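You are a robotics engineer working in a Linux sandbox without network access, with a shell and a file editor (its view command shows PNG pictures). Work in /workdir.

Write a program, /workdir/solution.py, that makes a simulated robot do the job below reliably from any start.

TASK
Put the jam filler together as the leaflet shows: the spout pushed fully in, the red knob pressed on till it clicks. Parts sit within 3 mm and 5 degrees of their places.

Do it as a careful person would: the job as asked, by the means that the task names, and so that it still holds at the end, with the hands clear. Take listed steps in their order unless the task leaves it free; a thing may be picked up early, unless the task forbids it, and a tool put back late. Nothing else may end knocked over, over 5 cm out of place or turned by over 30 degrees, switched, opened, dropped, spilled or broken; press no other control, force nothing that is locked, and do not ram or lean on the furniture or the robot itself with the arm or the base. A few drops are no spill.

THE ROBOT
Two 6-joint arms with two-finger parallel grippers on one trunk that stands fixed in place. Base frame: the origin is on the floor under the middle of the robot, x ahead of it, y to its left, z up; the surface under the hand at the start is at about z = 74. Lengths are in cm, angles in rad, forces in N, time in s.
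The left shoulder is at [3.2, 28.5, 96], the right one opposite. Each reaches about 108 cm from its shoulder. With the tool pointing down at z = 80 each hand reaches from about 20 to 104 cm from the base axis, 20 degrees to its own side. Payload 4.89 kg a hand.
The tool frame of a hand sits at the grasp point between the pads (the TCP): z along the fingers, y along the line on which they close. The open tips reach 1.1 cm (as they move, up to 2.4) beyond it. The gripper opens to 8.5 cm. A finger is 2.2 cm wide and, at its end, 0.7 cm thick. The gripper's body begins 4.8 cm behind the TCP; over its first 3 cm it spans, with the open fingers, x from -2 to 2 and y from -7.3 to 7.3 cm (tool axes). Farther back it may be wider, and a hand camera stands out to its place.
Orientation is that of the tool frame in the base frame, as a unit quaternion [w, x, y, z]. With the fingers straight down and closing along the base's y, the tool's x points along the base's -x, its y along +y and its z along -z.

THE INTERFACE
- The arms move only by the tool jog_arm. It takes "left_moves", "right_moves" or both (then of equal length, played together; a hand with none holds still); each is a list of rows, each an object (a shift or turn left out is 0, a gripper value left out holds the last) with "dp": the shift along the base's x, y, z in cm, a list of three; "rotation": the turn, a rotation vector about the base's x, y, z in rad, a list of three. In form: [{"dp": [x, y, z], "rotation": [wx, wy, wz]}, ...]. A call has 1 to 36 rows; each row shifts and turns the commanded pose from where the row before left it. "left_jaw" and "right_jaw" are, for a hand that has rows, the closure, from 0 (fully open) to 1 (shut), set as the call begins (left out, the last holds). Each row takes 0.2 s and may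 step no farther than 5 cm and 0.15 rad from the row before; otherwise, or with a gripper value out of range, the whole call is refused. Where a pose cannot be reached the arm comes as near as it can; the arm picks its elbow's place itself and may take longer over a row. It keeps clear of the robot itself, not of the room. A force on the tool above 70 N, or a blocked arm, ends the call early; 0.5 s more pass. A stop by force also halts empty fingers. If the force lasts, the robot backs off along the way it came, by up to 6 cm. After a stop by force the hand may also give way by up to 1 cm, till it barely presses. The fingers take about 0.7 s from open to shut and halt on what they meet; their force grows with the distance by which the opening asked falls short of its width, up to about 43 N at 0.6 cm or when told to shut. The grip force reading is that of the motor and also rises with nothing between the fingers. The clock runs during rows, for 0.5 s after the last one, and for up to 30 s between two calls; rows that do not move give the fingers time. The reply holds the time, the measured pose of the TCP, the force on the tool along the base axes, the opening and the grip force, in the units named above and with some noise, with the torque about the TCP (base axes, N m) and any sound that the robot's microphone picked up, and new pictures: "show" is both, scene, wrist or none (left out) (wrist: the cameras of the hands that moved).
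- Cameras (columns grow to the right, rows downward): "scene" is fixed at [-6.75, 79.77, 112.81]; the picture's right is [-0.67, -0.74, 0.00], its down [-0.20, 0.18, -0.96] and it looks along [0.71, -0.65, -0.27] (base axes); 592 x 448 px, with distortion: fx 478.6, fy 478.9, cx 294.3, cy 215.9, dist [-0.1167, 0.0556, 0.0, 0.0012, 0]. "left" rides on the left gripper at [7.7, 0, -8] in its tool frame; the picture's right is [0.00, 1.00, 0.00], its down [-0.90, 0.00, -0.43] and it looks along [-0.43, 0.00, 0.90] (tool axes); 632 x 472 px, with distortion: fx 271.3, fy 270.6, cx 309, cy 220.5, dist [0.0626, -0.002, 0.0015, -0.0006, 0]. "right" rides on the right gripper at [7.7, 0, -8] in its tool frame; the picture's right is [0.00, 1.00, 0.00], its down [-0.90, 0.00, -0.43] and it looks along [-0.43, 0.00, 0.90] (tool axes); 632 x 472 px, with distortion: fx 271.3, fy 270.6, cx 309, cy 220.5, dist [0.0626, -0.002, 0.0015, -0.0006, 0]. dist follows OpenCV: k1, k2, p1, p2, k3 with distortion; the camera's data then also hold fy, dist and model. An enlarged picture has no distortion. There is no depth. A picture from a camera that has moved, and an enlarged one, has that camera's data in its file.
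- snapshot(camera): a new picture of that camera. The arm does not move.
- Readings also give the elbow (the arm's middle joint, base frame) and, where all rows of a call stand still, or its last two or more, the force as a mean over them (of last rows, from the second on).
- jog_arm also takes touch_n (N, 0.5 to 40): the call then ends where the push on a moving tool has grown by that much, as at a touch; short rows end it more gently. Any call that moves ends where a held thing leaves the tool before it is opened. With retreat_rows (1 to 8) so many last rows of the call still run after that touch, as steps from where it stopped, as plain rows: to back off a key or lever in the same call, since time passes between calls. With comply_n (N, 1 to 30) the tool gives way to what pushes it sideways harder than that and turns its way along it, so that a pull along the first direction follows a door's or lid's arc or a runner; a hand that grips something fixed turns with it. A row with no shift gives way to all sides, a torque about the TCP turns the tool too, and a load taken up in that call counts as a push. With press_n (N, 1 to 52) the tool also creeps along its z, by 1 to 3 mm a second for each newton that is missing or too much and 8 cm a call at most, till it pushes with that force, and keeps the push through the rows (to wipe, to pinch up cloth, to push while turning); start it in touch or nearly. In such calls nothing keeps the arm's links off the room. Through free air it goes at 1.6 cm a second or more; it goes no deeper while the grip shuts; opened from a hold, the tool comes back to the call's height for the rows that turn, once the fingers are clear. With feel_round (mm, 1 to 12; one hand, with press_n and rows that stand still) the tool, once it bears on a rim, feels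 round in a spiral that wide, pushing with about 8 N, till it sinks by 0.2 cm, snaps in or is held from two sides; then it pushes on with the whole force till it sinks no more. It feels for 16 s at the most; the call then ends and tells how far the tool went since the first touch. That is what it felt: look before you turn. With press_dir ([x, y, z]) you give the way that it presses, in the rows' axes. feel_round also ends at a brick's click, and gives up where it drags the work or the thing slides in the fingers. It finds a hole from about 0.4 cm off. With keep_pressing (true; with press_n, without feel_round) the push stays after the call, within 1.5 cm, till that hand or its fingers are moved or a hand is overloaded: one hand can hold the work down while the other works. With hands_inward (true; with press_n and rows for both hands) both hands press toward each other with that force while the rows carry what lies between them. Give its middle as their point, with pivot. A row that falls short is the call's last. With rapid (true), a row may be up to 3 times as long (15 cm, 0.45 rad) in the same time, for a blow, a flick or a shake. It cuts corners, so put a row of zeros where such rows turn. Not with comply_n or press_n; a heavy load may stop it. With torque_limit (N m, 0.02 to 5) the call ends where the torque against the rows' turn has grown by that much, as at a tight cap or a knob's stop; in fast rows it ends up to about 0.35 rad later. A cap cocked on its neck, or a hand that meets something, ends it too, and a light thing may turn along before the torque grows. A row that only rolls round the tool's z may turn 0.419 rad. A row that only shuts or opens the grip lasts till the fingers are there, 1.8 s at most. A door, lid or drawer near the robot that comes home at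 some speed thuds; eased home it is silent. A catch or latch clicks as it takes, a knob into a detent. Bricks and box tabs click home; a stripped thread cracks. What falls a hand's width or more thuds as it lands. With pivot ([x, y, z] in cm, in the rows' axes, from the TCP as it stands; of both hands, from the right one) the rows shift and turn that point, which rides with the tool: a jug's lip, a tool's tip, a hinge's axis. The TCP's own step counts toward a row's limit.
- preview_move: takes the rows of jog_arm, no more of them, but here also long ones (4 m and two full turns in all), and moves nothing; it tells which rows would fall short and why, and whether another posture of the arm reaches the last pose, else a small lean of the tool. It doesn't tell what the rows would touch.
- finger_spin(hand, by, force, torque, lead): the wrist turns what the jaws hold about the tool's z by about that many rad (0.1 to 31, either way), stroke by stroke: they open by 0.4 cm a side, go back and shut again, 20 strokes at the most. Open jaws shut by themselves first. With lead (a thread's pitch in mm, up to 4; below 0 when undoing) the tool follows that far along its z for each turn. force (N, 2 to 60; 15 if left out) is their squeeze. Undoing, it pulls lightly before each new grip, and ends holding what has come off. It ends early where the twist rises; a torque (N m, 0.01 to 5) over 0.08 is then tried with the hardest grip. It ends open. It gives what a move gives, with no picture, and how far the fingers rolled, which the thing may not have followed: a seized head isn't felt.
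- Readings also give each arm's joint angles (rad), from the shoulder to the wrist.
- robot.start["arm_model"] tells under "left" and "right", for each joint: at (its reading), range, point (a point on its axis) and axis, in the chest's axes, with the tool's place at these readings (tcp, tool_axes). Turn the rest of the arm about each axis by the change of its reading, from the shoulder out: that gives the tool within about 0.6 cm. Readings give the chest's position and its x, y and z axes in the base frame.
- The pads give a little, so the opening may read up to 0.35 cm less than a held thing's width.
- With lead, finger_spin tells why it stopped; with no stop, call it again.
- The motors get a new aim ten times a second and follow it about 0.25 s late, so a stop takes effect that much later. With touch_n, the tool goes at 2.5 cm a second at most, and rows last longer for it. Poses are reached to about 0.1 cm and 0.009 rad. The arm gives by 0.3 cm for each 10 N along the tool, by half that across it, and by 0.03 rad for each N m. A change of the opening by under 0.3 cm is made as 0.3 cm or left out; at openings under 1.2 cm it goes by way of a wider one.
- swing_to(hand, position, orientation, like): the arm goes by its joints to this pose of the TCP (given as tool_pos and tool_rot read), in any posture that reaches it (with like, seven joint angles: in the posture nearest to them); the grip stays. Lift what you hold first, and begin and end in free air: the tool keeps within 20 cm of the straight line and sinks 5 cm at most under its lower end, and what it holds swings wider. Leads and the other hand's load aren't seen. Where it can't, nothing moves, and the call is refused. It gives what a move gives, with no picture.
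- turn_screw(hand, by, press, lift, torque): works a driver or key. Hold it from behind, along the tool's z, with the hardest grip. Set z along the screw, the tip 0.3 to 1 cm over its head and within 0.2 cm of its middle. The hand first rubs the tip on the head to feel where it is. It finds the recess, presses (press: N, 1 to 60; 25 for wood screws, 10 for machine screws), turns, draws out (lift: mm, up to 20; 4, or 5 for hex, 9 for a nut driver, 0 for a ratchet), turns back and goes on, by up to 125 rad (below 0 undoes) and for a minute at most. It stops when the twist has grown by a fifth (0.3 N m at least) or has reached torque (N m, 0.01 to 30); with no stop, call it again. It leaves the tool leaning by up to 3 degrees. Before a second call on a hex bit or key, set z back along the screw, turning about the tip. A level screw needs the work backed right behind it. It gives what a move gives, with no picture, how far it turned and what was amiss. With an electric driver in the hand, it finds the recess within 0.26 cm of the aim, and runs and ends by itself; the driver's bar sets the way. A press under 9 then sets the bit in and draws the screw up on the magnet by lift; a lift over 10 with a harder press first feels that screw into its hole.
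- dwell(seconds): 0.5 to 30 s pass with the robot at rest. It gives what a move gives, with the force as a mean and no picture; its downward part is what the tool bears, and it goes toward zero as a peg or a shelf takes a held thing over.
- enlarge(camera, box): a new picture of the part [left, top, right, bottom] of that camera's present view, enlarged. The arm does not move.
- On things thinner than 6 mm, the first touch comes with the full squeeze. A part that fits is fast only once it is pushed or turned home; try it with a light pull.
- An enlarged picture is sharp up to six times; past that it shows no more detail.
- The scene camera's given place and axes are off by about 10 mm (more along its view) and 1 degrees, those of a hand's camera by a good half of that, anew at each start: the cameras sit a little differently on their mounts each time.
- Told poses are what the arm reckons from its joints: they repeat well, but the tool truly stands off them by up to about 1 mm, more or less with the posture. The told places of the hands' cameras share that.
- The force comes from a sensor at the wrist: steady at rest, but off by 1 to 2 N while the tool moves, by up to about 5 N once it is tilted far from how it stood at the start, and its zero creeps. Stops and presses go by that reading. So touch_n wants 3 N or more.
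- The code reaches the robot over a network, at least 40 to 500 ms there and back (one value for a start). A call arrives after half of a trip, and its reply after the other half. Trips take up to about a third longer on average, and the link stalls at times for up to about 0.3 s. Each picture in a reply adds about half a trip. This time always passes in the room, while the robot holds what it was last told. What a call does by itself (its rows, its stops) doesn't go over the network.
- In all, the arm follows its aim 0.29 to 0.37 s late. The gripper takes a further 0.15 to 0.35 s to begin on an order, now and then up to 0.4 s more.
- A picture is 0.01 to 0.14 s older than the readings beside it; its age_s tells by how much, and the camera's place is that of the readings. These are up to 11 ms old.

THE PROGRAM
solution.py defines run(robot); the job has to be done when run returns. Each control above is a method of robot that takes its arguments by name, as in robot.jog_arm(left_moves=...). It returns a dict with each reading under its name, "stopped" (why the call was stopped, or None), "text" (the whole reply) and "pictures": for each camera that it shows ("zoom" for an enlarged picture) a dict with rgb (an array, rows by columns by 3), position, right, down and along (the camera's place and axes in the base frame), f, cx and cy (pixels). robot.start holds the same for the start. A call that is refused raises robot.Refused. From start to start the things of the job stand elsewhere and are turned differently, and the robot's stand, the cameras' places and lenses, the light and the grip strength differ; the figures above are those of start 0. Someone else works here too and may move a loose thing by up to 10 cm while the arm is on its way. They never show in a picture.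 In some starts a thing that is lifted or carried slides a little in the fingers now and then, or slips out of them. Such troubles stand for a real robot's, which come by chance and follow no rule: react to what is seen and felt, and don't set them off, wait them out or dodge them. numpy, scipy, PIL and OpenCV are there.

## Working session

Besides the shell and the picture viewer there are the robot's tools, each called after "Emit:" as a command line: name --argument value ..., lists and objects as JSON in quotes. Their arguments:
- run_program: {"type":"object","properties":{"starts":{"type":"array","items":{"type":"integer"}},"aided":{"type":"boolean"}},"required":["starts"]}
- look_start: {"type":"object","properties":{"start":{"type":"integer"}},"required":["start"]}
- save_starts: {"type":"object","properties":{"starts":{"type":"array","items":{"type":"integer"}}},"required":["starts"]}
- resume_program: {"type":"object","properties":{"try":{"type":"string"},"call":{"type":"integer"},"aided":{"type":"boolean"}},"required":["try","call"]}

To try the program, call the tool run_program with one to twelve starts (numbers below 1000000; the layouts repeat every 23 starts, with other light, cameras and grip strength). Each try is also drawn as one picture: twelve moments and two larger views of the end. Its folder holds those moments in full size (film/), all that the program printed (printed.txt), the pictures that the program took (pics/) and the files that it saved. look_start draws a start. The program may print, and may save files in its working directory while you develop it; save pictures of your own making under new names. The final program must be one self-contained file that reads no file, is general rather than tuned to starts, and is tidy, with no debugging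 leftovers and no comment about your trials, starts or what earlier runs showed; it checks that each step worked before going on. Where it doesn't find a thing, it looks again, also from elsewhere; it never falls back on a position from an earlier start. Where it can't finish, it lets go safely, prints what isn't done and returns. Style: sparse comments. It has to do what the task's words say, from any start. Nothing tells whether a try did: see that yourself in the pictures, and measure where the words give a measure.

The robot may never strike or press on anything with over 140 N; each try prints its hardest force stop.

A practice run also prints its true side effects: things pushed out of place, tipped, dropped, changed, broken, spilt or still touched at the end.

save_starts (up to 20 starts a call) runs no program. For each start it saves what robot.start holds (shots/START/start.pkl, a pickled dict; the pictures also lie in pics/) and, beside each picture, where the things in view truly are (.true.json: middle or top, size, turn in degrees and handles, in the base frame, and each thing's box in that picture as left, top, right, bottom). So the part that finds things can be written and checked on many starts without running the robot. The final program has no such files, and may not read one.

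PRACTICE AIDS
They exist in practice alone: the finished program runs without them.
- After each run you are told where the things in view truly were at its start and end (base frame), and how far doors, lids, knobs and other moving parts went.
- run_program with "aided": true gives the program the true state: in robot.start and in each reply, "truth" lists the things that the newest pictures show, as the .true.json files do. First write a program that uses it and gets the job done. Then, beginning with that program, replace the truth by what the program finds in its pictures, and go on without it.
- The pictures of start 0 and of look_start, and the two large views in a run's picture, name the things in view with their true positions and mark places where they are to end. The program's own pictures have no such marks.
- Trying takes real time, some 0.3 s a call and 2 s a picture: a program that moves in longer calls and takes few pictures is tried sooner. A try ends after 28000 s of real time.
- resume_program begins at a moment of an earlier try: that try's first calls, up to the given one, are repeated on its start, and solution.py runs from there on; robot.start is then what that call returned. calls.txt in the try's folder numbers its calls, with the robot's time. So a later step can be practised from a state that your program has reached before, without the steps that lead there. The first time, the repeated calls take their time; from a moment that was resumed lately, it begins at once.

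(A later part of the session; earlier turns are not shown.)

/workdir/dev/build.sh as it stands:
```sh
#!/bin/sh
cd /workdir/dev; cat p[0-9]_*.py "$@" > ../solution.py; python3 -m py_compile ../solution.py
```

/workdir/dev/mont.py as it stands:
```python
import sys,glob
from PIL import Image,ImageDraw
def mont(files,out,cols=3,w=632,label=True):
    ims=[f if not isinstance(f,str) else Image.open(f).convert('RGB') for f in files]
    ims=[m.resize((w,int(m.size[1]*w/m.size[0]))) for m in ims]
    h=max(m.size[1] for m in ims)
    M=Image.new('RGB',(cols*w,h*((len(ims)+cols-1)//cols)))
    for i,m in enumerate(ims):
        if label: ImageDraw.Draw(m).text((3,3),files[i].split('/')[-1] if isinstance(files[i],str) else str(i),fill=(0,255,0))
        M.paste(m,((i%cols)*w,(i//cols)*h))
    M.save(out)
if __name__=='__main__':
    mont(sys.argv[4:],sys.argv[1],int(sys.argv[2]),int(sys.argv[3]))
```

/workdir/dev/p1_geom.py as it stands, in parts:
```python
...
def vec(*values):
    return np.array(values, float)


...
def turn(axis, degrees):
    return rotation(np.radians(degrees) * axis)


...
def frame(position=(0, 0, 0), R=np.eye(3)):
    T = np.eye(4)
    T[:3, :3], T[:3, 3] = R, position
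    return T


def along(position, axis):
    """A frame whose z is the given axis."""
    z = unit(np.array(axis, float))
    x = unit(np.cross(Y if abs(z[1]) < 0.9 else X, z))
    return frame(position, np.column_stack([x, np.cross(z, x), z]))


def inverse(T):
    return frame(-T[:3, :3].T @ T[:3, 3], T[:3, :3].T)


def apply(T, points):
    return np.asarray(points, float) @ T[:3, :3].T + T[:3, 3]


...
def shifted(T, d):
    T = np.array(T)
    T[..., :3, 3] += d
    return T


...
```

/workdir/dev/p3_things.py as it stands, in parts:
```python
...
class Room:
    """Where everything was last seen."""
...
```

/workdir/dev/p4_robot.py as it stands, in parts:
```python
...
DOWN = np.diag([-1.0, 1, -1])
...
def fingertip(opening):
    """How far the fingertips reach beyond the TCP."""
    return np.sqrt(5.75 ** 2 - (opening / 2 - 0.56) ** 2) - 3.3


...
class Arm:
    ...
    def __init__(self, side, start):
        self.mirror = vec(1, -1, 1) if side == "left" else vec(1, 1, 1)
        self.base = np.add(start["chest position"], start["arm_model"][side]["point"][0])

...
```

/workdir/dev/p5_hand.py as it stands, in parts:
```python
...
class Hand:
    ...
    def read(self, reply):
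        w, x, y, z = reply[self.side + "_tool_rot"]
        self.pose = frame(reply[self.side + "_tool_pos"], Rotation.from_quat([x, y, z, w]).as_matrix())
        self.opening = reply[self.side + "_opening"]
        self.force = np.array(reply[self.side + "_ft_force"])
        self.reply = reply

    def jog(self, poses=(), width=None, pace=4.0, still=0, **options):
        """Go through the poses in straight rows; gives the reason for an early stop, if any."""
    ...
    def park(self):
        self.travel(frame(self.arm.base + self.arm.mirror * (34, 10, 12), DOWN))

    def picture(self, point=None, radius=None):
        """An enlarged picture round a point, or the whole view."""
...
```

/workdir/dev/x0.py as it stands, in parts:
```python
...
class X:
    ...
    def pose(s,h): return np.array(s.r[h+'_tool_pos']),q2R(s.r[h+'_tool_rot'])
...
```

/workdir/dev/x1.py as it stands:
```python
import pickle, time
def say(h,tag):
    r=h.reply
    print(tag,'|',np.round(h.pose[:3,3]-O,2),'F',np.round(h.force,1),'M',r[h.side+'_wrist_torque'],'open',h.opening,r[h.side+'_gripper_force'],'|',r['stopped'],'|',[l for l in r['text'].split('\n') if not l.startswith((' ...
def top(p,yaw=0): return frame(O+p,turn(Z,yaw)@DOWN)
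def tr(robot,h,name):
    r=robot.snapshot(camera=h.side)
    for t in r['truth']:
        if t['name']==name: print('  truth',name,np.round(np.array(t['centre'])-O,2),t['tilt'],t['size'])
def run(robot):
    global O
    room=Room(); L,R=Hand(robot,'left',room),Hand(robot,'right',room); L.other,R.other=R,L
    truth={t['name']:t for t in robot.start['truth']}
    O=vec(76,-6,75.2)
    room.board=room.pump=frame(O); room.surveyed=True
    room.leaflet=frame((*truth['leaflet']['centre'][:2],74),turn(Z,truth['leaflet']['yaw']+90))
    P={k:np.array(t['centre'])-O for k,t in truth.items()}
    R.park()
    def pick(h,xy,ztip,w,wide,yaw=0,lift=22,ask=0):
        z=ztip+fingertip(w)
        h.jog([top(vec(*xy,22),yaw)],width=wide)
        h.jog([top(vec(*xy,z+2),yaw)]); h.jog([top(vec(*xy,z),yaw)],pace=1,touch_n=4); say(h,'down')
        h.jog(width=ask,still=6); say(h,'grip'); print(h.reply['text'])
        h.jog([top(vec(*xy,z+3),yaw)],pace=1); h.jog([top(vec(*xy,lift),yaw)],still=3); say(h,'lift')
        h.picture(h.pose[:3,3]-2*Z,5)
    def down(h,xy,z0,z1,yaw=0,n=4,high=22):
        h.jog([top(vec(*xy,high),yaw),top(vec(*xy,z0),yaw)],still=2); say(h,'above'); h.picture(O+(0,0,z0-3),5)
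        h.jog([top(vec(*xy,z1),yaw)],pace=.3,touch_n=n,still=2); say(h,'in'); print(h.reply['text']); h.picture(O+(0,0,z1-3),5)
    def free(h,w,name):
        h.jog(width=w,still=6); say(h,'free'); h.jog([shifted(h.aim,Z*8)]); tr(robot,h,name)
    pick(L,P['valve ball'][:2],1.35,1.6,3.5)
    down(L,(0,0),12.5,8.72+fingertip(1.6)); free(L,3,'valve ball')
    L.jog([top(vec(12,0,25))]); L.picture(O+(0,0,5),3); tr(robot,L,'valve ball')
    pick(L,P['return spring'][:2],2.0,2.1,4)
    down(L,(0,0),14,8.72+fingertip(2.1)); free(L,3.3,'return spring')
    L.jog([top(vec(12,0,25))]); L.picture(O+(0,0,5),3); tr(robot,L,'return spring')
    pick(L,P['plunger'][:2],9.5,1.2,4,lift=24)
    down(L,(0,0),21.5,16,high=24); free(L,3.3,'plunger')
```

View /tmp/a.png

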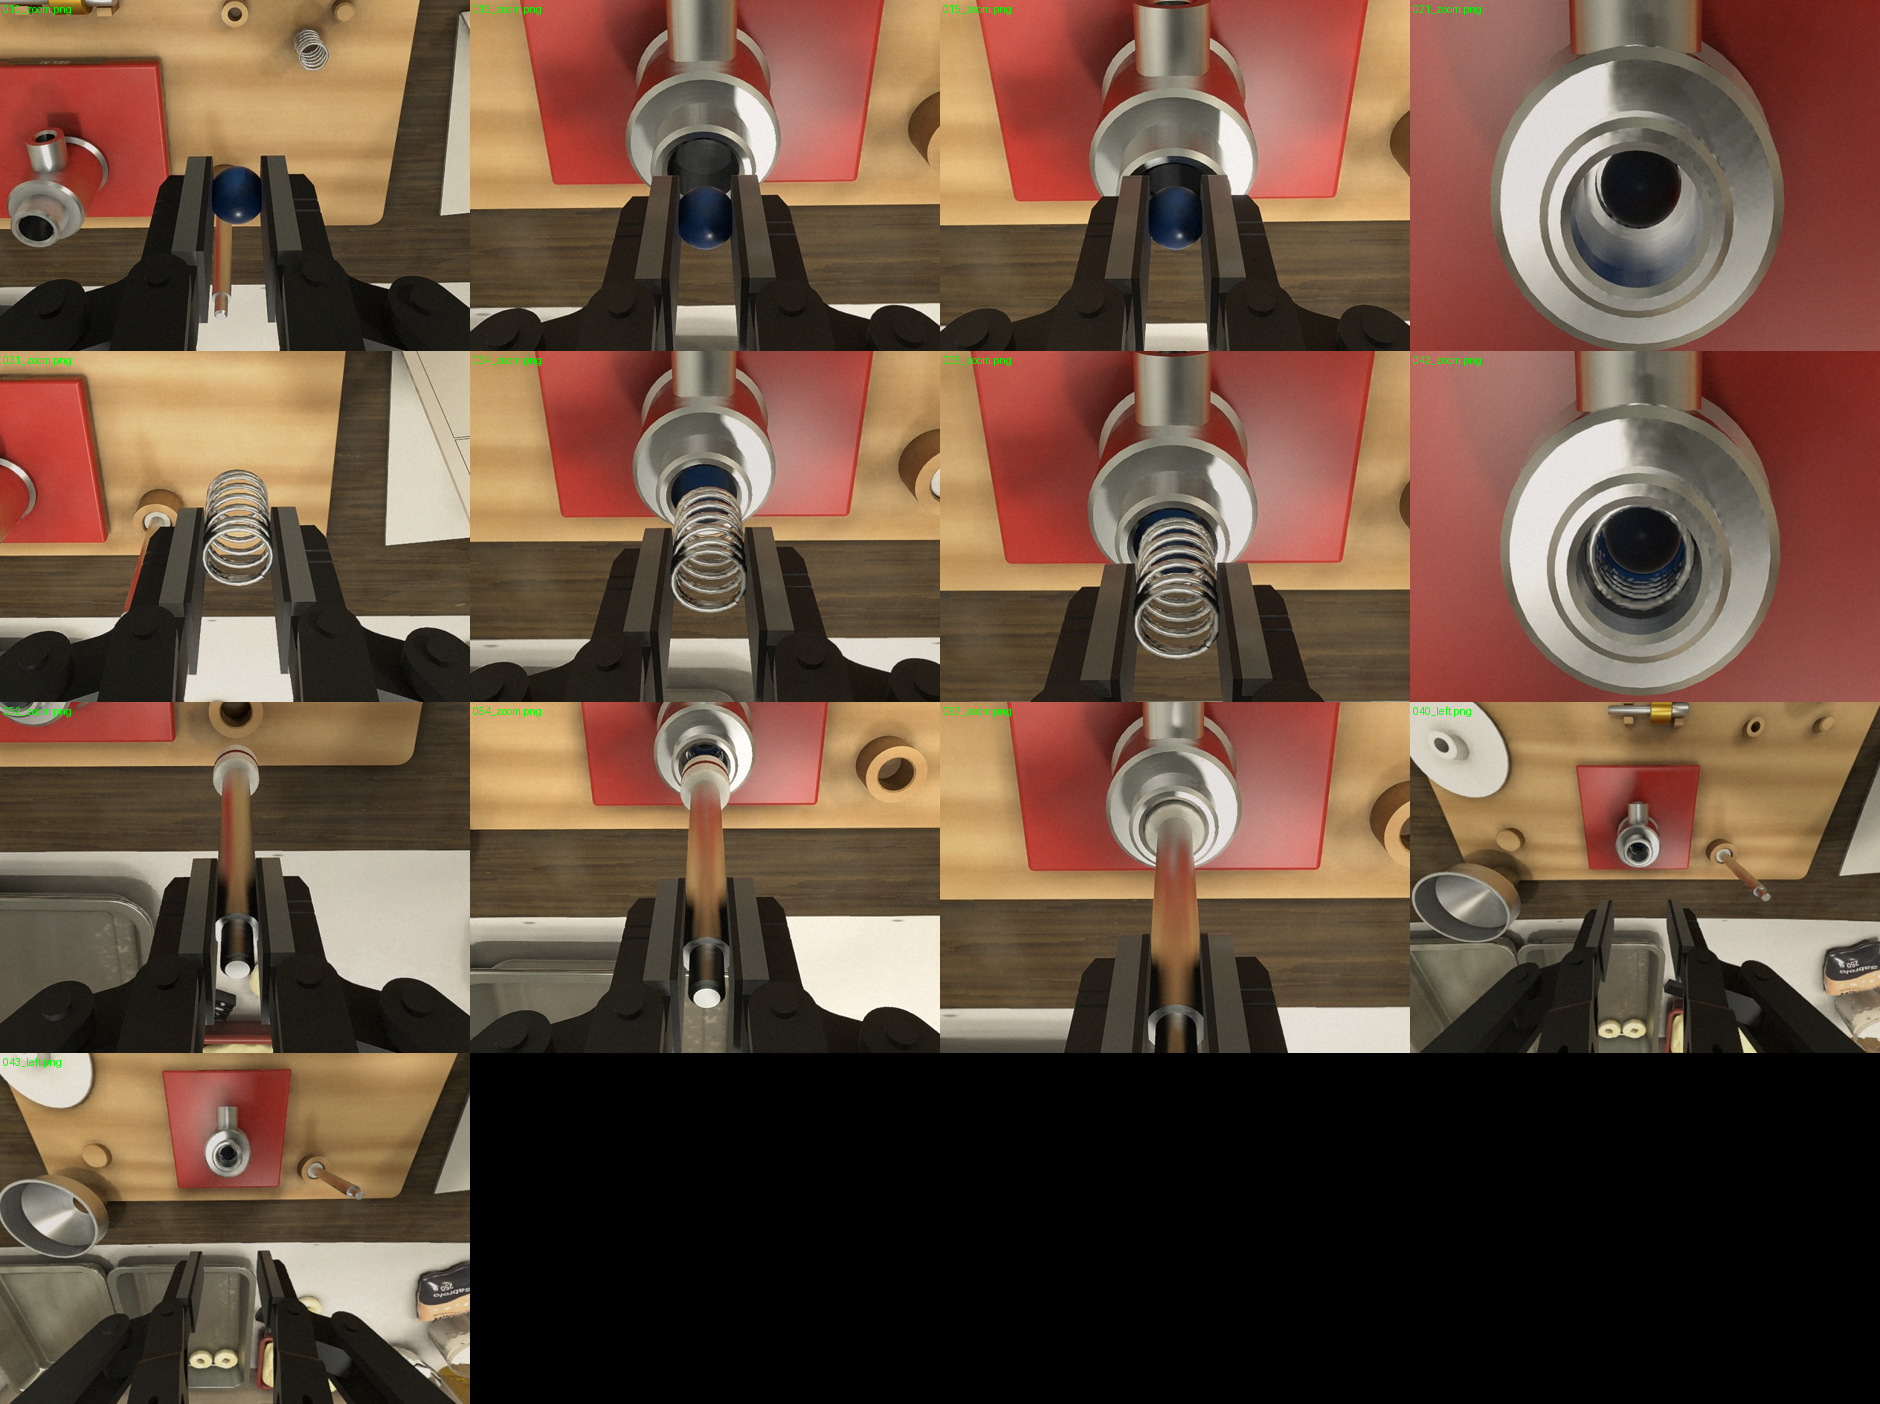

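```bash
cd /workdir
python3 - <<'E'
s=open('/workdir/dev/x1.py').read()
a=s.index("    P={k:np"); b=s.index("    def pick")
s=s[:a]+"    P={'hopper':vec(83.6,-27,0)-O,'cover':vec(66.1,-26.6,0)-O,'knob':vec(60.1,13.6,0)-O}\n"+s[b:]
s=s.replace("room.leaflet=frame((*truth['leaflet']['centre'][:2],74),turn(Z,truth['leaflet']['yaw']+90))","room.leaflet=frame((71.7,45.4,74),turn(Z,7))")
s=s.replace("print(h.reply['text'])","")
s=s.replace("    room=Room();","""    st=pickle.load(open('/workdir/shots/0/start.pkl','rb')) if 0 else None
    robot.start['pictures']={k:robot.snapshot(camera=k)['pictures'][k] for k in ('left','right')}
    print(robot.start.keys())
    room=Room();""")
s=s[:s.index("    pick(L,P['valve ball']")]+'''
    L.jog([top(vec(-10,25,32))])
    pick(R,P['hopper'][:2]+(0,4.98),6.0,.3,2.5,lift=30)
    down(R,(0,4.98),18,14,high=30); free(R,1.6,'jam hopper')
    R.jog([top(vec(0,4.98,30))])
    pick(R,P['cover'][:2],1.3,2.6,4.5,lift=27)
    down(R,(0,0),24,17,high=27); free(R,4,'hopper cover')
'''
open('/workdir/dev/x2.py','w').write(s)
E
dev/build.sh x2.py
```

```text
  File "../solution.py", line 824
    h.jog([top(vec(*xy,z1),yaw)],pace=.3,touch_n=n,still=2); say(h,'in'); ; h.picture(O+(0,0,z1-3),5)
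                                                                          ^
SyntaxError: invalid syntax
```

Emit:
resume_program --try "runs/007_start0" --call 49 --aided true

```text
start 0: the program crashed; ended at 70 s after 0 calls; force stops 0; side effects: none; picture: runs/008_start0/film.png
truly, at the start (base frame, cm): valve ball middle [64.0, 7.0, 77.0], turned -90.0 degrees; return spring middle [66.4, 12.2, 76.8], turned 50.0 degrees; plunger middle [79.0, 6.0, 81.5], turned -90.0 degrees; jam hopper middle [83.6, -27.0, 79.2], turned 119.0 degrees; hopper cover middle [66.1, -26.6, 76.6], turned 47.0 degrees; filling spout middle [62.5, -4.9, 77.2], turned 169.0 degrees; palm knob middle [60.1, 13.6, 76.7], turned 168.0 degrees; filler pump middle [74.5, -6.0, 79.5], turned -90.0 degrees; filler board middle [71.5, -6.0, 75.7], turned -90.0 degrees; leaflet middle [71.7, 45.4, 87.3], turned -83.0 degrees
truly, at the end (base frame, cm): plunger middle [76.0, -6.0, 88.3], turned -90.0 degrees; jam hopper middle [83.6, -27.0, 79.2], turned 119.0 degrees; hopper cover middle [66.1, -26.6, 76.6], turned 47.0 degrees; filling spout middle [62.5, -4.9, 77.2], turned 171.0 degrees; palm knob middle [60.1, 13.6, 76.7], turned 168.0 degrees; filler pump middle [74.5, -6.0, 79.5], turned -90.0 degrees; filler board middle [71.5, -6.0, 75.7], turned -90.0 degrees; small piece of dough middle [108.1, 10.0, 74.9]
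Traceback (most recent call last):
  File "solution.py", line 824
    h.jog([top(vec(*xy,z1),yaw)],pace=.3,touch_n=n,still=2); say(h,'in'); ; h.picture(O+(0,0,z1-3),5)
                                                                          ^
SyntaxError: invalid syntax
```

```bash
cd /workdir; sed -i "s/say(h,'in'); ; /say(h,'in'); /; s/say(h,'grip'); $/say(h,'grip')/" dev/x2.py; python3 - <<'E'
import pickle
st=pickle.load(open('/workdir/shots/0/start.pkl','rb'))
print(st.keys()); print({s:st['arm_model'][s]['point'][0] for s in ('left','right')})
s=open('/workdir/dev/x2.py').read()
s=s.replace("    print(robot.start.keys())\n","    print(robot.start.keys())\n    robot.start.setdefault('arm_model',%r)\n"%{s:{'point':[list(st['arm_model'][s]['point'][0])]} for s in ('left','right')})
open('/workdir/dev/x2.py','w').write(s)
E
dev/build.sh x2.py
```

```text
dict_keys(['stopped', 'text', 'time_s', 'left_tool_pos', 'left_tool_rot', 'left_ft_force', 'left_wrist_torque', 'left_opening', 'left_gripper_force', 'left_joint angles', 'left_elbow', 'right_tool_pos', 'right_tool_rot', 'right_ft_force', 'right_wrist_torque', 'right_opening', 'right_gripper_force', 'right_joint angles', 'right_elbow', 'chest position', 'chest axes', 'pictures', 'arm_model'])
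{'left': [6.0, 42.0, 0.0], 'right': [6.0, -42.0, 0.0]}
```

Emit:
resume_program --try "runs/007_start0" --call 49 --aided true

```text
start 0: the program ran to its end; ended at 121 s after 32 calls; force stops 0; side effects: none; picture: runs/009_start0/film.png
truly, at the start (base frame, cm): valve ball middle [64.0, 7.0, 77.0], turned -90.0 degrees; return spring middle [66.4, 12.2, 76.8], turned 50.0 degrees; plunger middle [79.0, 6.0, 81.5], turned -90.0 degrees; jam hopper middle [83.6, -27.0, 79.2], turned 119.0 degrees; hopper cover middle [66.1, -26.6, 76.6], turned 47.0 degrees; filling spout middle [62.5, -4.9, 77.2], turned 169.0 degrees; palm knob middle [60.1, 13.6, 76.7], turned 168.0 degrees; filler pump middle [74.5, -6.0, 79.5], turned -90.0 degrees; filler board middle [71.5, -6.0, 75.7], turned -90.0 degrees; leaflet middle [71.7, 45.4, 87.3], turned -83.0 degrees
truly, at the end (base frame, cm): plunger middle [76.0, -6.0, 88.3], turned -90.0 degrees; jam hopper middle [76.0, -5.9, 86.2], turned 119.0 degrees; hopper cover middle [76.0, -6.1, 90.9], turned 47.0 degrees; filling spout middle [62.5, -4.9, 77.2], turned 171.0 degrees; palm knob middle [60.1, 13.6, 76.7], turned 168.0 degrees; filler pump middle [74.5, -6.0, 79.5], turned -90.0 degrees; filler board middle [71.5, -6.0, 75.7], turned -90.0 degrees; leaflet middle [71.7, 45.4, 87.3], turned -83.0 degrees; small piece of dough middle [108.1, 10.0, 74.9]
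dict_keys(['stopped', 'text', 'time_s', 'left_tool_pos', 'left_tool_rot', 'left_ft_force', 'left_wrist_torque', 'left_opening', 'left_gripper_force', 'left_joint angles', 'left_elbow', 'right_tool_pos', 'right_tool_rot', 'right_ft_force', 'right_wrist_torque', 'right_opening', 'right_gripper_force', 'right_joint angles', 'right_elbow', 'chest position', 'chest axes', 'taken', 'truth', 'pictures', 'arm_model'])
down | [  7.6  -16.05   8.42] F [-0.3  0.1  0.3] M [-0.02, -0.04, 0.02] open 2.48 0.0 | None | []
grip | [  7.6  -16.04   8.43] F [-0.5  0.2  0.4] M [0.01, 0.02, -0.01] open 0.43 39.8 | None | []
lift | [  7.64 -16.01  29.98] F [ 0.2 -0.3 -1.3] M [0.11, 0.04, -0.01] open 0.43 39.8 | None | []
above | [1.00e-02 5.02e+00 1.80e+01] F [ 0.4  0.1 -1.2] M [0.06, 0.07, 0.01] open 0.43 39.8 | None | []
in | [1.000e-02 5.000e+00 1.541e+01] F [0.  0.3 0.4] M [0.04, 0.02, 0.0] open 0.43 39.9 | stopped in row 12 (right hand): the force on the tool changed by as much as was asked; the commanded pose now lies on the row's line, as far along as the tool got | ["stopped in row 12 (right hand): the force on the tool changed by as much as was asked; the commanded pose now lies on the row's line, as far along as the tool got"]
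free | [1.000e-02 5.000e+00 1.541e+01] F [-0.1  0.1  0.4] M [-0.01, 0.0, 0.0] open 1.6 0.1 | None | []
  truth jam hopper [ 0.   0.1 11. ] 0 [10.4, 10.4, 8.0]
down | [ -9.92 -20.64   3.72] F [0.2 0.  0.6] M [0.01, 0.04, 0.0] open 4.49 0.1 | None | []
grip | [ -9.92 -20.63   3.73] F [ 0.1 -0.2  0.9] M [0.04, 0.04, 0.0] open 2.52 43.4 | None | []
lift | [ -9.98 -20.63  26.95] F [-0.1 -0.1 -0.3] M [0.01, -0.01, -0.01] open 2.52 42.7 | None | []
above | [-0.07 -0.06 24.04] F [ 0.2 -0.1  0. ] M [0.01, 0.02, 0.0] open 2.52 43.0 | None | []
in | [ 0.   -0.06 18.05] F [-0.4 -0.2  0.9] M [0.05, -0.04, 0.0] open 2.52 43.0 | stopped in row 23 (right hand): the force on the tool changed by as much as was asked; the commanded pose now lies on the row's line, as far along as the tool got | ["stopped in row 23 (right hand): the force on the tool changed by as much as was asked; the commanded pose now lies on the row's line, as far along as the tool got"]
free | [ 0.   -0.06 18.05] F [-0.4 -0.1  0.6] M [0.01, -0.04, 0.0] open 4.04 0.0 | None | []
  truth hopper cover [ 0.  -0.1 15.7] 0 [10.6, 10.6, 2.8]
```

```bash
cd /workdir; tail -3 runs/009_start0/calls.txt; python3 - <<'E'
s=open('/workdir/dev/x2.py').read()
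s=s.replace("    print(robot.start.keys())\n","")
s=s.replace("def say(h,tag):","np.set_printoptions(suppress=True)\ndef say(h,tag):").replace("'|',r['stopped'],'|',","'|',")
s=s[:s.index("    L.jog([top(vec(-10,25,32))])")]+'''
    R.jog([top(vec(-30,-25,32))])
    # look at the cover's underside is not possible; knob first
    pick(L,P['knob'][:2],.6,3.6,5.5,lift=27)
    L.jog([top(vec(-12,0,27))])
    K=L.pose[:3,3]-Z*1.5
    R.jog([frame(K+(-8,-17,-6),turn(X,90)@turn(Z,90)@DOWN)]) if 0 else None
    down(L,(0,0),23.5,18,high=27,n=3)
    for k in range(16):
        L.jog([shifted(L.aim,-.2*Z)],still=2); say(L,'push')
        if L.force[2]>42: break
    L.picture(O+(0,0,19),5)
    free(L,5,'palm knob'); tr(robot,L,'plunger')
    L.jog([top(vec(-25,5,25))]);L.jog([frame(O+(-18,3,16),turn(Y,-70)@DOWN)]); L.picture(O+(0,0,14),10)
'''
open('/workdir/dev/x3.py','w').write(s)
E
dev/build.sh x3.py
```

```text
79 119.5 s jog_arm
80 120.9 s jog_arm
81 121.0 s snapshot
```

Emit:
resume_program --try "runs/009_start0" --call 81 --aided true

```text
start 0: the program ran to its end; ended at 174 s after 39 calls; force stops 0; side effects: none; picture: runs/010_start0/film.png
truly, at the start (base frame, cm): valve ball middle [64.0, 7.0, 77.0], turned -90.0 degrees; return spring middle [66.4, 12.2, 76.8], turned 50.0 degrees; plunger middle [79.0, 6.0, 81.5], turned -90.0 degrees; jam hopper middle [83.6, -27.0, 79.2], turned 119.0 degrees; hopper cover middle [66.1, -26.6, 76.6], turned 47.0 degrees; filling spout middle [62.5, -4.9, 77.2], turned 169.0 degrees; palm knob middle [60.1, 13.6, 76.7], turned 168.0 degrees; filler pump middle [74.5, -6.0, 79.5], turned -90.0 degrees; filler board middle [71.5, -6.0, 75.7], turned -90.0 degrees; leaflet middle [71.7,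 45.4, 87.3], turned -83.0 degrees
truly, at the end (base frame, cm): plunger middle [76.0, -6.0, 88.3], turned -92.0 degrees; jam hopper middle [76.0, -5.9, 86.2], turned 119.0 degrees; hopper cover middle [76.1, -6.0, 90.9], turned 47.0 degrees; filling spout middle [62.5, -4.9, 77.2], turned 171.0 degrees; palm knob middle [76.0, -6.0, 95.0], turned 165.0 degrees; filler board middle [71.5, -6.0, 75.7], turned -90.0 degrees; filler pump middle [74.5, -6.0, 79.5], turned -90.0 degrees
down | [-15.85  19.6    2.91] F [-0.2  0.4 -0.1] M [-0.06, -0.01, 0.01] open 5.47 0.0 | []
grip | [-15.85  19.6    2.92] F [-0.1  0.4  0.6] M [-0.08, -0.01, 0.01] open 3.48 43.0 | []
lift | [-15.93  19.56  26.97] F [-0.4  0.4 -1. ] M [-0.07, -0.05, -0.01] open 3.48 42.7 | []
above | [-0.03 -0.05 23.45] F [-0.5  0.3 -0.4] M [-0.03, -0.06, 0.02] open 3.48 42.4 | []
in | [-0.01  0.   21.27] F [-0.3  0.5  0.8] M [-0.11, -0.04, 0.01] open 3.48 43.4 | ["stopped in row 10 (left hand): the force on the tool changed by as much as was asked; the commanded pose now lies on the row's line, as far along as the tool got"]
push | [ 0.   -0.03 21.25] F [-0.5  0.3  3.9] M [-0.11, -0.03, 0.02] open 3.48 42.8 | []
push | [ 0.01 -0.04 21.24] F [-0.5  0.7  6.9] M [-0.12, 0.01, 0.01] open 3.48 42.3 | []
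push | [ 0.02 -0.06 21.23] F [-0.5  0.7 10.5] M [-0.08, 0.06, 0.01] open 3.48 43.3 | []
push | [ 0.   -0.04 21.22] F [-0.5  0.4 14. ] M [-0.07, 0.03, 0.01] open 3.48 43.0 | []
push | [ 0.02 -0.06 21.12] F [-1.3  0.3 15.9] M [-0.11, -0.01, 0.01] open 3.48 42.6 | ['heard: snap']
push | [ 0.01 -0.05 21.12] F [-0.9  0.  17.2] M [-0.09, -0.03, -0.01] open 3.48 42.9 | []
push | [ 0.04 -0.06 21.11] F [-0.9  0.5 22.5] M [-0.04, -0.04, 0.01] open 3.48 42.6 | []
push | [ 0.04 -0.04 21.08] F [-0.5  0.4 24. ] M [-0.02, -0.02, 0.01] open 3.48 42.5 | []
push | [ 0.05 -0.02 20.91] F [-0.7  0.1 25.2] M [-0.01, -0.05, 0.04] open 3.48 42.5 | []
push | [ 0.03  0.   20.74] F [-0.4  0.  25. ] M [-0.02, 0.02, 0.02] open 3.44 42.6 | []
push | [ 0.08 -0.01 20.5 ] F [-0.3  0.2 25.3] M [-0.04, 0.03, 0.03] open 3.44 42.9 | []
push | [ 0.1  -0.02 20.38] F [-0.5  0.4 25.4] M [-0.05, 0.02, 0.01] open 3.44 43.0 | []
push | [ 0.09 -0.06 20.13] F [-0.7  0.6 25.4] M [0.0, 0.0, 0.02] open 3.44 43.0 | []
push | [ 0.11 -0.09 19.94] F [-0.7  0.2 25.2] M [0.05, -0.01, 0.03] open 3.44 42.5 | []
push | [ 0.07 -0.01 19.7 ] F [-0.7 -0.1 25.1] M [-0.03, -0.06, 0.02] open 3.44 43.3 | []
push | [ 0.08  0.   19.53] F [-0.3  0.3 25. ] M [-0.07, 0.02, 0.02] open 3.44 42.8 | []
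free | [ 0.06  0.01 19.44] F [-0.4  0.5  0.1] M [-0.07, -0.05, 0.01] open 4.99 0.0 | []
  truth palm knob [ 0.   0.  19.8] 0 [3.6, 3.6, 3.1]
  truth plunger [ 0.   0.  13.1] 0 [2.1, 2.1, 12.6]
```

```bash
cd /workdir; tail -1 runs/010_start0/calls.txt
python3 - <<'E'
s=open('/workdir/dev/x2.py').read()
s=s.replace("    print(robot.start.keys())\n","")
s=s.replace("def say(h,tag):","np.set_printoptions(suppress=True)\ndef say(h,tag):").replace("'|',r['stopped'],'|',","'|',")
s=s[:s.index("    L.jog([top(vec(-10,25,32))])")]+'''
    th=40
    Rp=turn(Z,90)@turn(Y,-th)@DOWN
    L.jog([top(vec(-20,3,25))],width=4); R.park()
    G=frame(O+(-13.5,2.4,1.5)-Rp[:,2]*fingertip(2.3),Rp)
    h=R
    L.park()
    h.jog([shifted(G,-Rp[:,2]*8+Z*10),shifted(G,-Rp[:,2]*4)],width=4,still=2); h.picture(O+(-13.5,1,2),6)
    h.jog([G],pace=1,touch_n=4); say(h,'down'); h.jog(width=0,still=6); say(h,'grip')
    S=along(O+(-13.5,5.3,2),-Y); hold=inverse(G)@S
    h.jog([shifted(G,Z*4)],pace=1,still=2); say(h,'lift'); h.picture(apply(h.pose@hold,(0,0,4)),6)
    G2=frame(O+(-4.67-2.9,0,4.7-.5)-(turn(Y,-th)@DOWN)[:,2]*fingertip(2.3),turn(Y,-th)@DOWN)
    h.jog([shifted(G2,-X*6+Z*3),shifted(G2,-X*2.5)],pace=2,still=2); say(h,'front'); h.picture(O+(-7,0,4.7),6)
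    h.jog([shifted(G2,X*.3)],pace=.3,touch_n=3,still=2); say(h,'touch')
    for k in range(16):
        h.jog([shifted(h.aim,.2*X)],still=2); say(h,'push')
        if 'heard' in h.reply['text']: print({k:v for k,v in h.reply.items() if not k.startswith(('left','right','text','truth','pict','chest'))})
        if h.force[0]<-30 or h.pose[0,3]>G2[0,3]+.35: break
    print(G2[:3,3]-O)
    h.picture(O+(-7,0,4.7),6)
    h.jog(width=4,still=6); h.jog([shifted(h.aim,-h.aim[:3,2]*6)]); tr(robot,h,'filling spout'); tr(robot,h,'filler pump')
'''
s=s.replace("h.jog([shifted(h.aim,.2*X)],still=2)","h.aim=shifted(h.aim,.2*X); h.read(robot.jog_arm(right_moves=[{'dp':[.2,0,0]},{},{}]))")
open('/workdir/dev/x4.py','w').write(s)
E
dev/build.sh x4.py
```

```text
120 173.9 s enlarge
```

Emit:
resume_program --try "runs/010_start0" --call 120 --aided true

```text
start 0: the program ran to its end; ended at 210 s after 21 calls; force stops 0; side effects: none; picture: runs/011_start0/film.png
truly, at the start (base frame, cm): valve ball middle [64.0, 7.0, 77.0], turned -90.0 degrees; return spring middle [66.4, 12.2, 76.8], turned 50.0 degrees; plunger middle [79.0, 6.0, 81.5], turned -90.0 degrees; jam hopper middle [83.6, -27.0, 79.2], turned 119.0 degrees; hopper cover middle [66.1, -26.6, 76.6], turned 47.0 degrees; filling spout middle [62.5, -4.9, 77.2], turned 169.0 degrees; palm knob middle [60.1, 13.6, 76.7], turned 168.0 degrees; filler pump middle [74.5, -6.0, 79.5], turned -90.0 degrees; filler board middle [71.5, -6.0, 75.7], turned -90.0 degrees; leaflet middle [71.7, 45.4, 87.3], turned -83.0 degrees
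truly, at the end (base frame, cm): plunger middle [76.0, -6.0, 88.3], turned -92.0 degrees; jam hopper middle [76.0, -5.9, 86.2], turned 119.0 degrees; hopper cover middle [76.1, -6.0, 90.9], turned 47.0 degrees; filling spout middle [67.6, -4.9, 77.8], turned -68.0 degrees; palm knob middle [76.0, -6.0, 95.0], turned 165.0 degrees; filler board middle [71.5, -6.0, 75.7], turned -90.0 degrees; filler pump middle [74.5, -6.0, 79.5], turned -90.0 degrees; leaflet middle [71.7, 45.4, 87.3], turned -83.0 degrees
down | [-13.5    0.81   3.42] F [0.1 0.5 1.2] M [-0.16, 0.02, 0.02] open 4.04 0.0 | []
grip | [-13.51   0.81   3.41] F [0.4 0.4 1.4] M [-0.16, 0.05, 0.04] open 2.28 43.2 | []
lift | [-13.55   0.81   7.37] F [0.3 0.6 0.3] M [-0.15, 0.02, 0.02] open 2.28 43.1 | []
front | [-11.65  -0.13   6.03] F [-1.2  0.6  0.4] M [-0.08, -0.01, -0.09] open 2.28 42.7 | []
touch | [-8.9  -0.07  6.01] F [-1.2  0.8 -0.1] M [-0.1, -0.06, -0.12] open 2.28 42.9 | []
push | [-8.78 -0.06  6.08] F [-4.5  2.1  1.1] M [-0.07, -0.02, -0.05] open 2.28 42.3 | []
push | [-8.44 -0.06  6.08] F [-1.2  2.9  2.7] M [-0.03, -0.12, 0.01] open 2.28 43.3 | []
[-9.12532126  0.          6.0535597 ]
  truth filling spout [-8.4  1.1  2.6] 90 [2.3, 2.3, 8.4]
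  truth filler pump [-1.5  0.   4.3] 0 [15.0, 14.0, 8.6]
```

```bash
cd /workdir; python3 dev/mont.py /tmp/a.png 3 600 runs/011_start0/pics/*_zoom.png runs/010_start0/pics/*_zoom.png; cat runs/011_start0/calls.txt | tail -22
```

```text
120 173.9 s enlarge
121 174.1 s snapshot
122 174.3 s snapshot
123 176.9 s jog_arm
124 178.3 s jog_arm
125 181.5 s jog_arm
126 186.0 s jog_arm
127 186.1 s enlarge
128 188.6 s jog_arm
129 190.9 s jog_arm
130 193.1 s jog_arm
131 193.2 s enlarge
132 199.7 s jog_arm
133 199.8 s enlarge
134 203.1 s jog_arm
135 204.4 s jog_arm
136 205.8 s jog_arm
137 205.8 s enlarge
138 208.3 s jog_arm
139 209.5 s jog_arm
140 209.6 s snapshot
141 209.7 s snapshot
```

View /tmp/a.png

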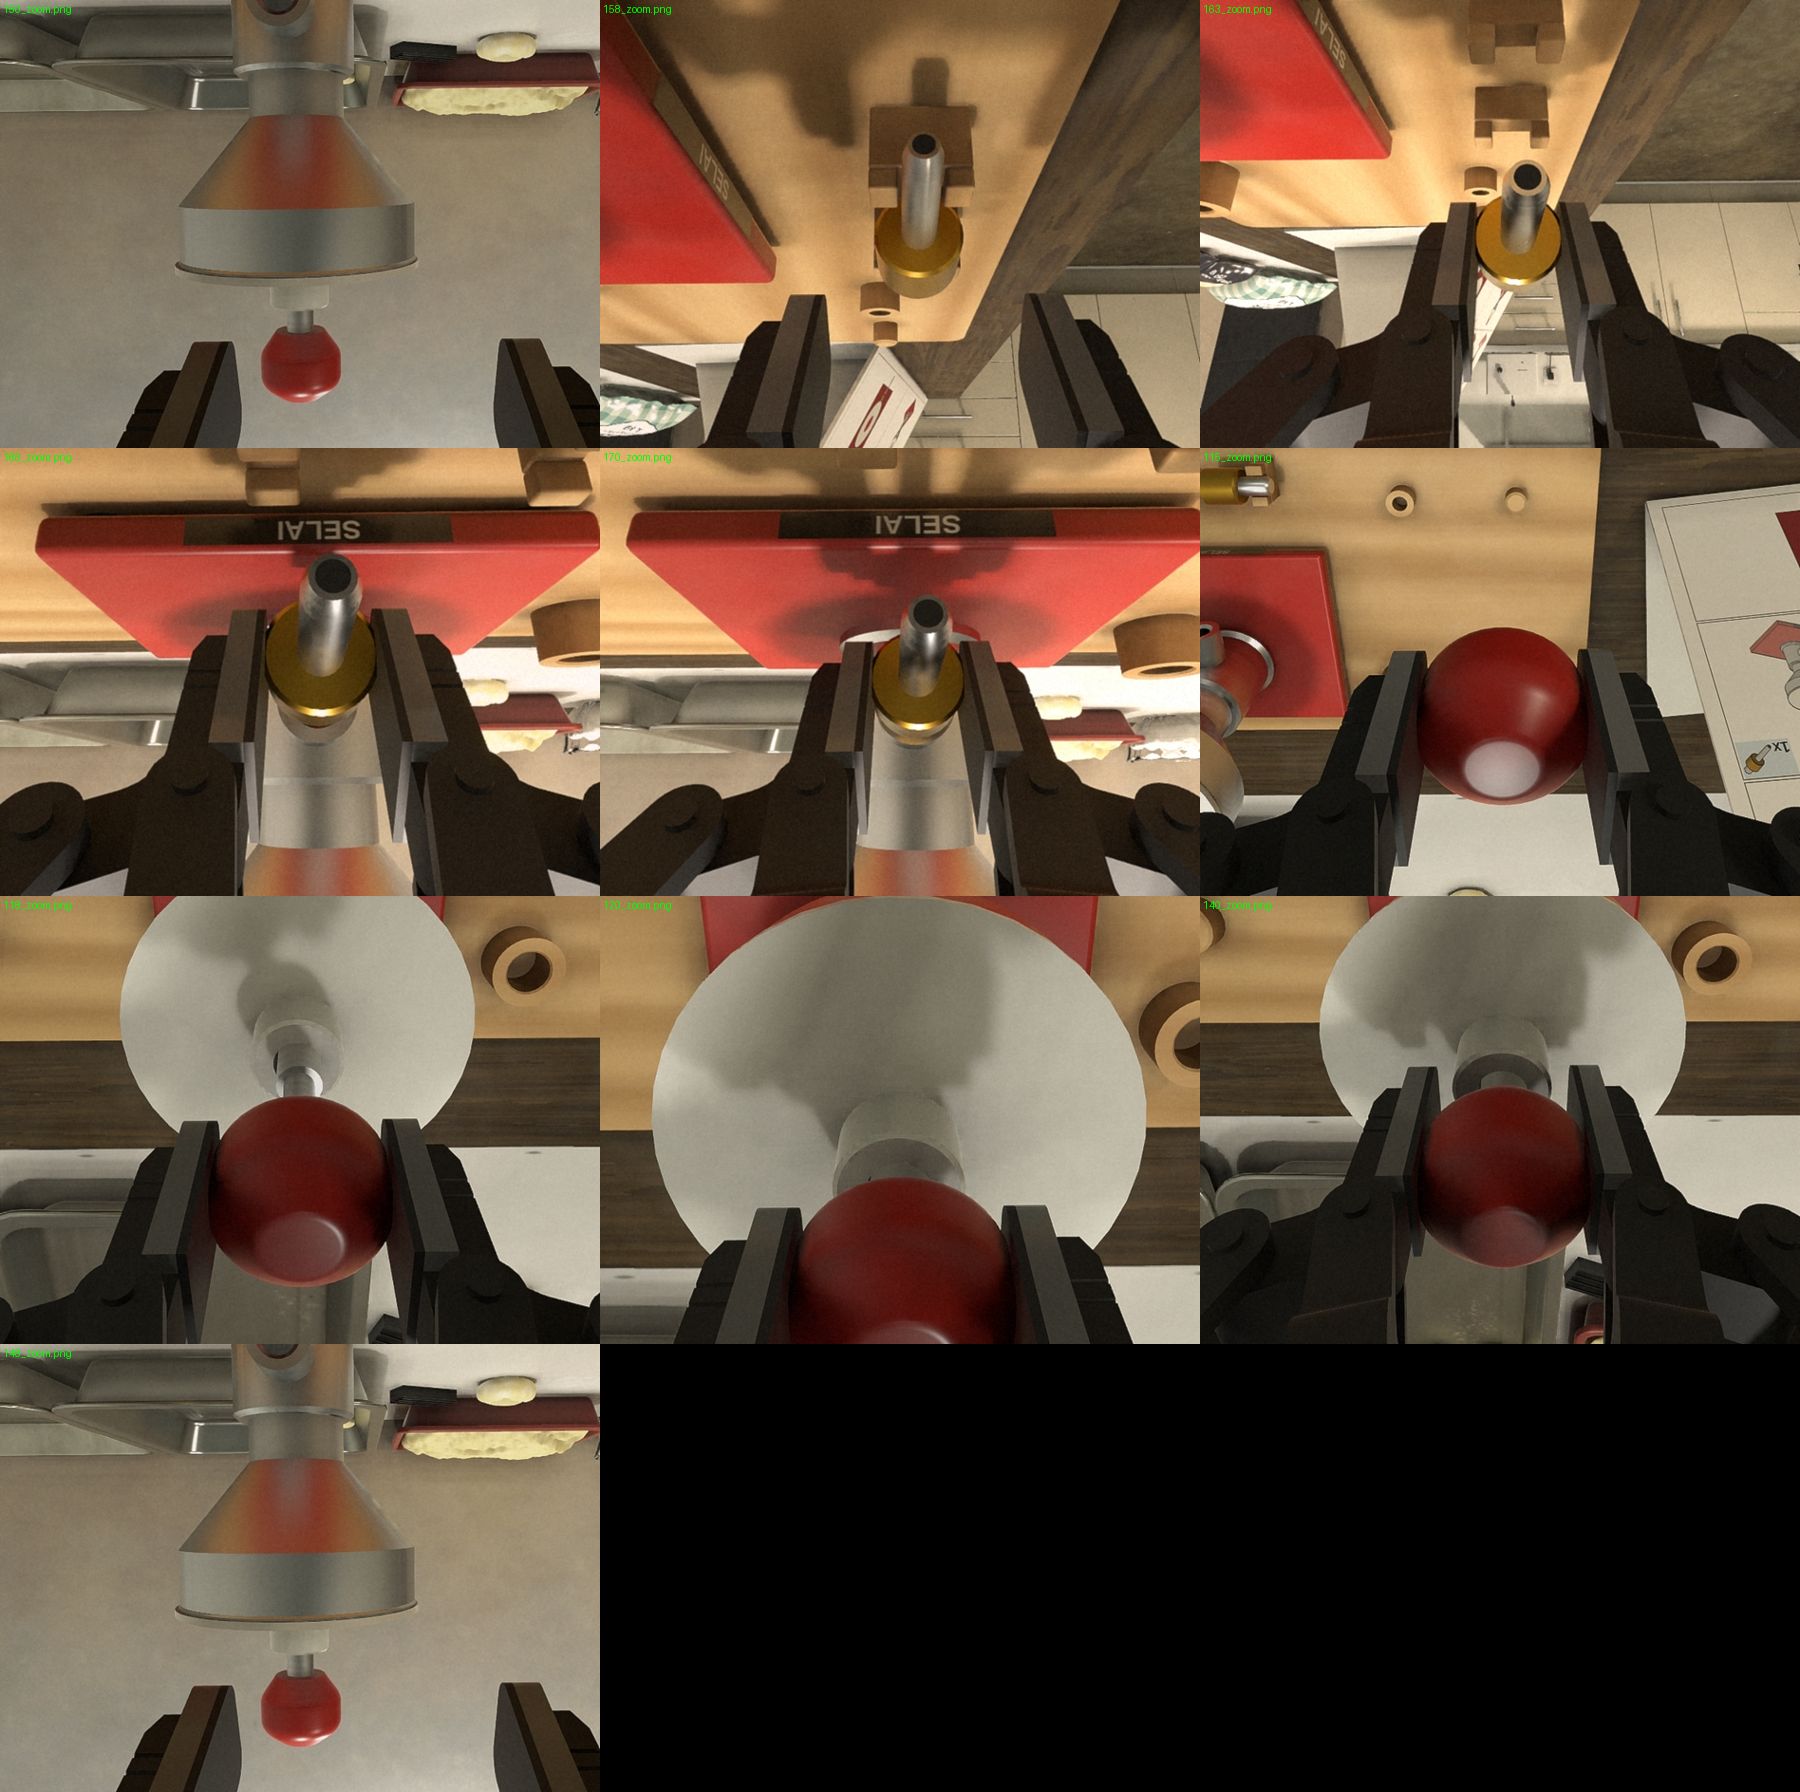

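```bash
cd /workdir; python3 - <<'E'
s=open('/workdir/dev/x4.py').read()
a=s.index("    Rp=turn"); b=s.index("    h.jog([shifted(G2,X*.3)]")
s=s[:a]+"    h=R; G2=frame(O+(-4.67-1.1,0,4.7-.5)-(turn(Y,-th)@DOWN)[:,2]*fingertip(2.3),turn(Y,-th)@DOWN); h.aim=frame(O+(-11.625,0,6.05),G2[:3,:3]); h.jog([shifted(G2,-X*2.3+(0,.06,.05))],pace=1); G2=shifted(G2,(0,.06,.05))\n"+s[b:]
s=s.replace("range(16)","range(26)").replace("h.pose[0,3]>G2[0,3]+.35","h.pose[0,3]>G2[0,3]+.3")
open('/workdir/dev/x5.py','w').write(s)
E
dev/build.sh x5.py
```

```text
(no output)
```

Emit:
resume_program --try "runs/011_start0" --call 133 --aided true

```text
start 0: the program ran to its end; ended at 214 s after 13 calls; force stops 0; side effects: none; picture: runs/012_start0/film.png
truly, at the start (base frame, cm): valve ball middle [64.0, 7.0, 77.0], turned -90.0 degrees; return spring middle [66.4, 12.2, 76.8], turned 50.0 degrees; plunger middle [79.0, 6.0, 81.5], turned -90.0 degrees; jam hopper middle [83.6, -27.0, 79.2], turned 119.0 degrees; hopper cover middle [66.1, -26.6, 76.6], turned 47.0 degrees; filling spout middle [62.5, -4.9, 77.2], turned 169.0 degrees; palm knob middle [60.1, 13.6, 76.7], turned 168.0 degrees; filler pump middle [74.5, -6.0, 79.5], turned -90.0 degrees; filler board middle [71.5, -6.0, 75.7], turned -90.0 degrees; leaflet middle [71.7, 45.4, 87.3], turned -83.0 degrees
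truly, at the end (base frame, cm): plunger middle [76.4, -6.0, 88.3], turned -92.0 degrees; jam hopper middle [76.4, -5.9, 86.2], turned 119.0 degrees; hopper cover middle [76.4, -6.0, 90.9], turned 47.0 degrees; filling spout middle [69.3, -6.0, 79.7], turned 17.0 degrees; palm knob middle [76.4, -6.0, 95.0], turned 165.0 degrees; filler board middle [71.9, -6.0, 75.7], turned -90.0 degrees; filler pump middle [74.9, -6.0, 79.5], turned -90.0 degrees; leaflet middle [71.7, 45.4, 87.3], turned -83.0 degrees
touch | [-7.34 -0.01  6.1 ] F [-1.5  0.5  0.1] M [-0.06, -0.03, -0.08] open 2.28 42.6 | ["stopped in row 10 (right hand): the force on the tool changed by as much as was asked; the commanded pose now lies on the row's line, as far along as the tool got"]
push | [-7.33 -0.01  6.11] F [-5.4  0.   0.6] M [-0.1, 0.03, -0.09] open 2.28 42.6 | []
push | [-7.32 -0.01  6.11] F [-11.5   0.2   0.7] M [-0.05, 0.05, -0.07] open 2.28 42.9 | []
push | [-7.11  0.01  6.11] F [-11.6  -0.4   1.1] M [-0.05, 0.07, -0.05] open 2.28 43.1 | []
push | [-6.9   0.06  6.15] F [-12.    0.5   1.1] M [-0.09, 0.09, -0.09] open 2.28 43.2 | []
[-7.32532126  0.06        6.1035597 ]
  truth filling spout [-6.7  0.   4.5] 93 [2.3, 2.3, 8.4]
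  truth filler pump [-1.1  0.   4.3] 0 [15.0, 14.0, 8.6]
```

```bash
cd /workdir
python3 - <<'E'
s=open('/workdir/dev/x5.py').read()
s=s.replace("    h.jog([shifted(G2,X*.3)]","""    L.jog([top(vec(-6,13,20))],width=0); L.jog([top(vec(-6,11.5,4))]); L.jog([top(vec(-6,11.5,2))],touch_n=4,pace=.5); say(L,'touch')
    L.jog(still=10,press_n=35,keep_pressing=True); say(L,'press')
    h.jog([shifted(G2,X*.3)]""")
s=s.replace("say(h,'push')","say(h,'push'); print('   L',h.reply['left_ft_force'],h.reply['left_tool_pos'])")
s=s.replace("    print(G2[:3,3]-O)\n","    print(G2[:3,3]-O); tr(robot,h,'filling spout')\n")
s+="    L.read(h.reply); L.aim=L.pose; L.jog([shifted(L.pose,Z*5)]); say(L,'up'); print(L.reply['left_tool_pos'],L.aim[:3,3])\n"
open('/workdir/dev/x6.py','w').write(s)
E
dev/build.sh x6.py
```

```text
(no output)
```

Emit:
resume_program --try "runs/011_start0" --call 133 --aided true

```text
start 0: the program ran to its end; ended at 228 s after 20 calls; force stops 0; side effects: none; picture: runs/013_start0/film.png
truly, at the start (base frame, cm): valve ball middle [64.0, 7.0, 77.0], turned -90.0 degrees; return spring middle [66.4, 12.2, 76.8], turned 50.0 degrees; plunger middle [79.0, 6.0, 81.5], turned -90.0 degrees; jam hopper middle [83.6, -27.0, 79.2], turned 119.0 degrees; hopper cover middle [66.1, -26.6, 76.6], turned 47.0 degrees; filling spout middle [62.5, -4.9, 77.2], turned 169.0 degrees; palm knob middle [60.1, 13.6, 76.7], turned 168.0 degrees; filler pump middle [74.5, -6.0, 79.5], turned -90.0 degrees; filler board middle [71.5, -6.0, 75.7], turned -90.0 degrees; leaflet middle [71.7, 45.4, 87.3], turned -83.0 degrees
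truly, at the end (base frame, cm): plunger middle [76.4, -6.0, 88.3], turned -91.0 degrees; jam hopper middle [76.3, -6.0, 86.2], turned 119.0 degrees; hopper cover middle [76.4, -6.0, 90.9], turned 47.0 degrees; filling spout middle [69.2, -6.1, 79.7], turned -17.0 degrees; palm knob middle [76.4, -6.0, 95.0], turned 166.0 degrees; filler board middle [71.8, -6.0, 75.7], turned -90.0 degrees; filler pump middle [74.8, -6.0, 79.5], turned -90.0 degrees; small piece of dough middle [108.1, 10.0, 74.9]; leaflet middle [71.7, 45.4, 87.3], turned -83.0 degrees; small ridged block middle [111.4, 2.6, 74.6], turned -115.0 degrees; salt bag middle [103.7, 34.5, 75.6], turned -62.0 degrees
touch | [-5.97 11.58  2.47] F [0.2 0.5 0.8] M [-0.08, -0.03, 0.03] open 0.0 33.5 | ["stopped in row 5 (left hand): the force on the tool changed by as much as was asked; the commanded pose now lies on the row's line, as far along as the tool got"]
press | [-5.97 11.57  2.46] F [-9.8  5.2 33.9] M [0.01, 0.24, 0.02] open 0.0 32.6 | []
touch | [-7.34 -0.06  6.07] F [-1.8  2.2  0.6] M [-0.06, -0.1, -0.05] open 2.28 43.0 | ["stopped in row 11 (right hand): the force on the tool changed by as much as was asked; the commanded pose now lies on the row's line, as far along as the tool got"]
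push | [-7.33 -0.06  6.07] F [-7.8  0.2  1.4] M [-0.08, -0.08, -0.07] open 2.28 42.6 | []
   L [-8.7, 4.9, 33.5] [70.05, 5.56, 77.66]
push | [-7.31 -0.05  6.08] F [-12.   -0.7   1.8] M [-0.11, -0.01, -0.1] open 2.28 42.7 | []
   L [-8.6, 4.8, 33.2] [70.05, 5.56, 77.66]
push | [-7.23 -0.05  6.11] F [-16.2  -1.7   2.1] M [-0.1, 0.05, -0.07] open 2.28 42.7 | []
   L [-5.2, 4.4, 34.4] [70.13, 5.53, 77.65]
push | [-7.14 -0.05  6.1 ] F [-18.9  -2.2   2.9] M [-0.13, 0.12, -0.07] open 2.28 42.8 | []
   L [-4.0, 4.5, 33.9] [70.19, 5.54, 77.65]
push | [-6.95 -0.05  6.09] F [-19.   -1.9   2.9] M [-0.1, 0.08, -0.08] open 2.28 42.6 | []
   L [-1.8, 3.9, 33.4] [70.25, 5.51, 77.66]
[-7.32532126  0.06        6.1035597 ]
  truth filling spout [-6.7  0.   4.7] 90 [2.3, 2.3, 8.4]
  truth filling spout [-6.8 -0.1  4.5] 93 [2.3, 2.3, 8.4]
  truth filler pump [-1.2  0.   4.3] 0 [15.0, 14.0, 8.6]
up | [-6.   11.49  5.73] F [-0.2  0.4 -0.6] M [-0.05, 0.0, 0.0] open 0.0 32.7 | []
[70.0, 5.49, 80.93] [70.    5.49 80.93]
```

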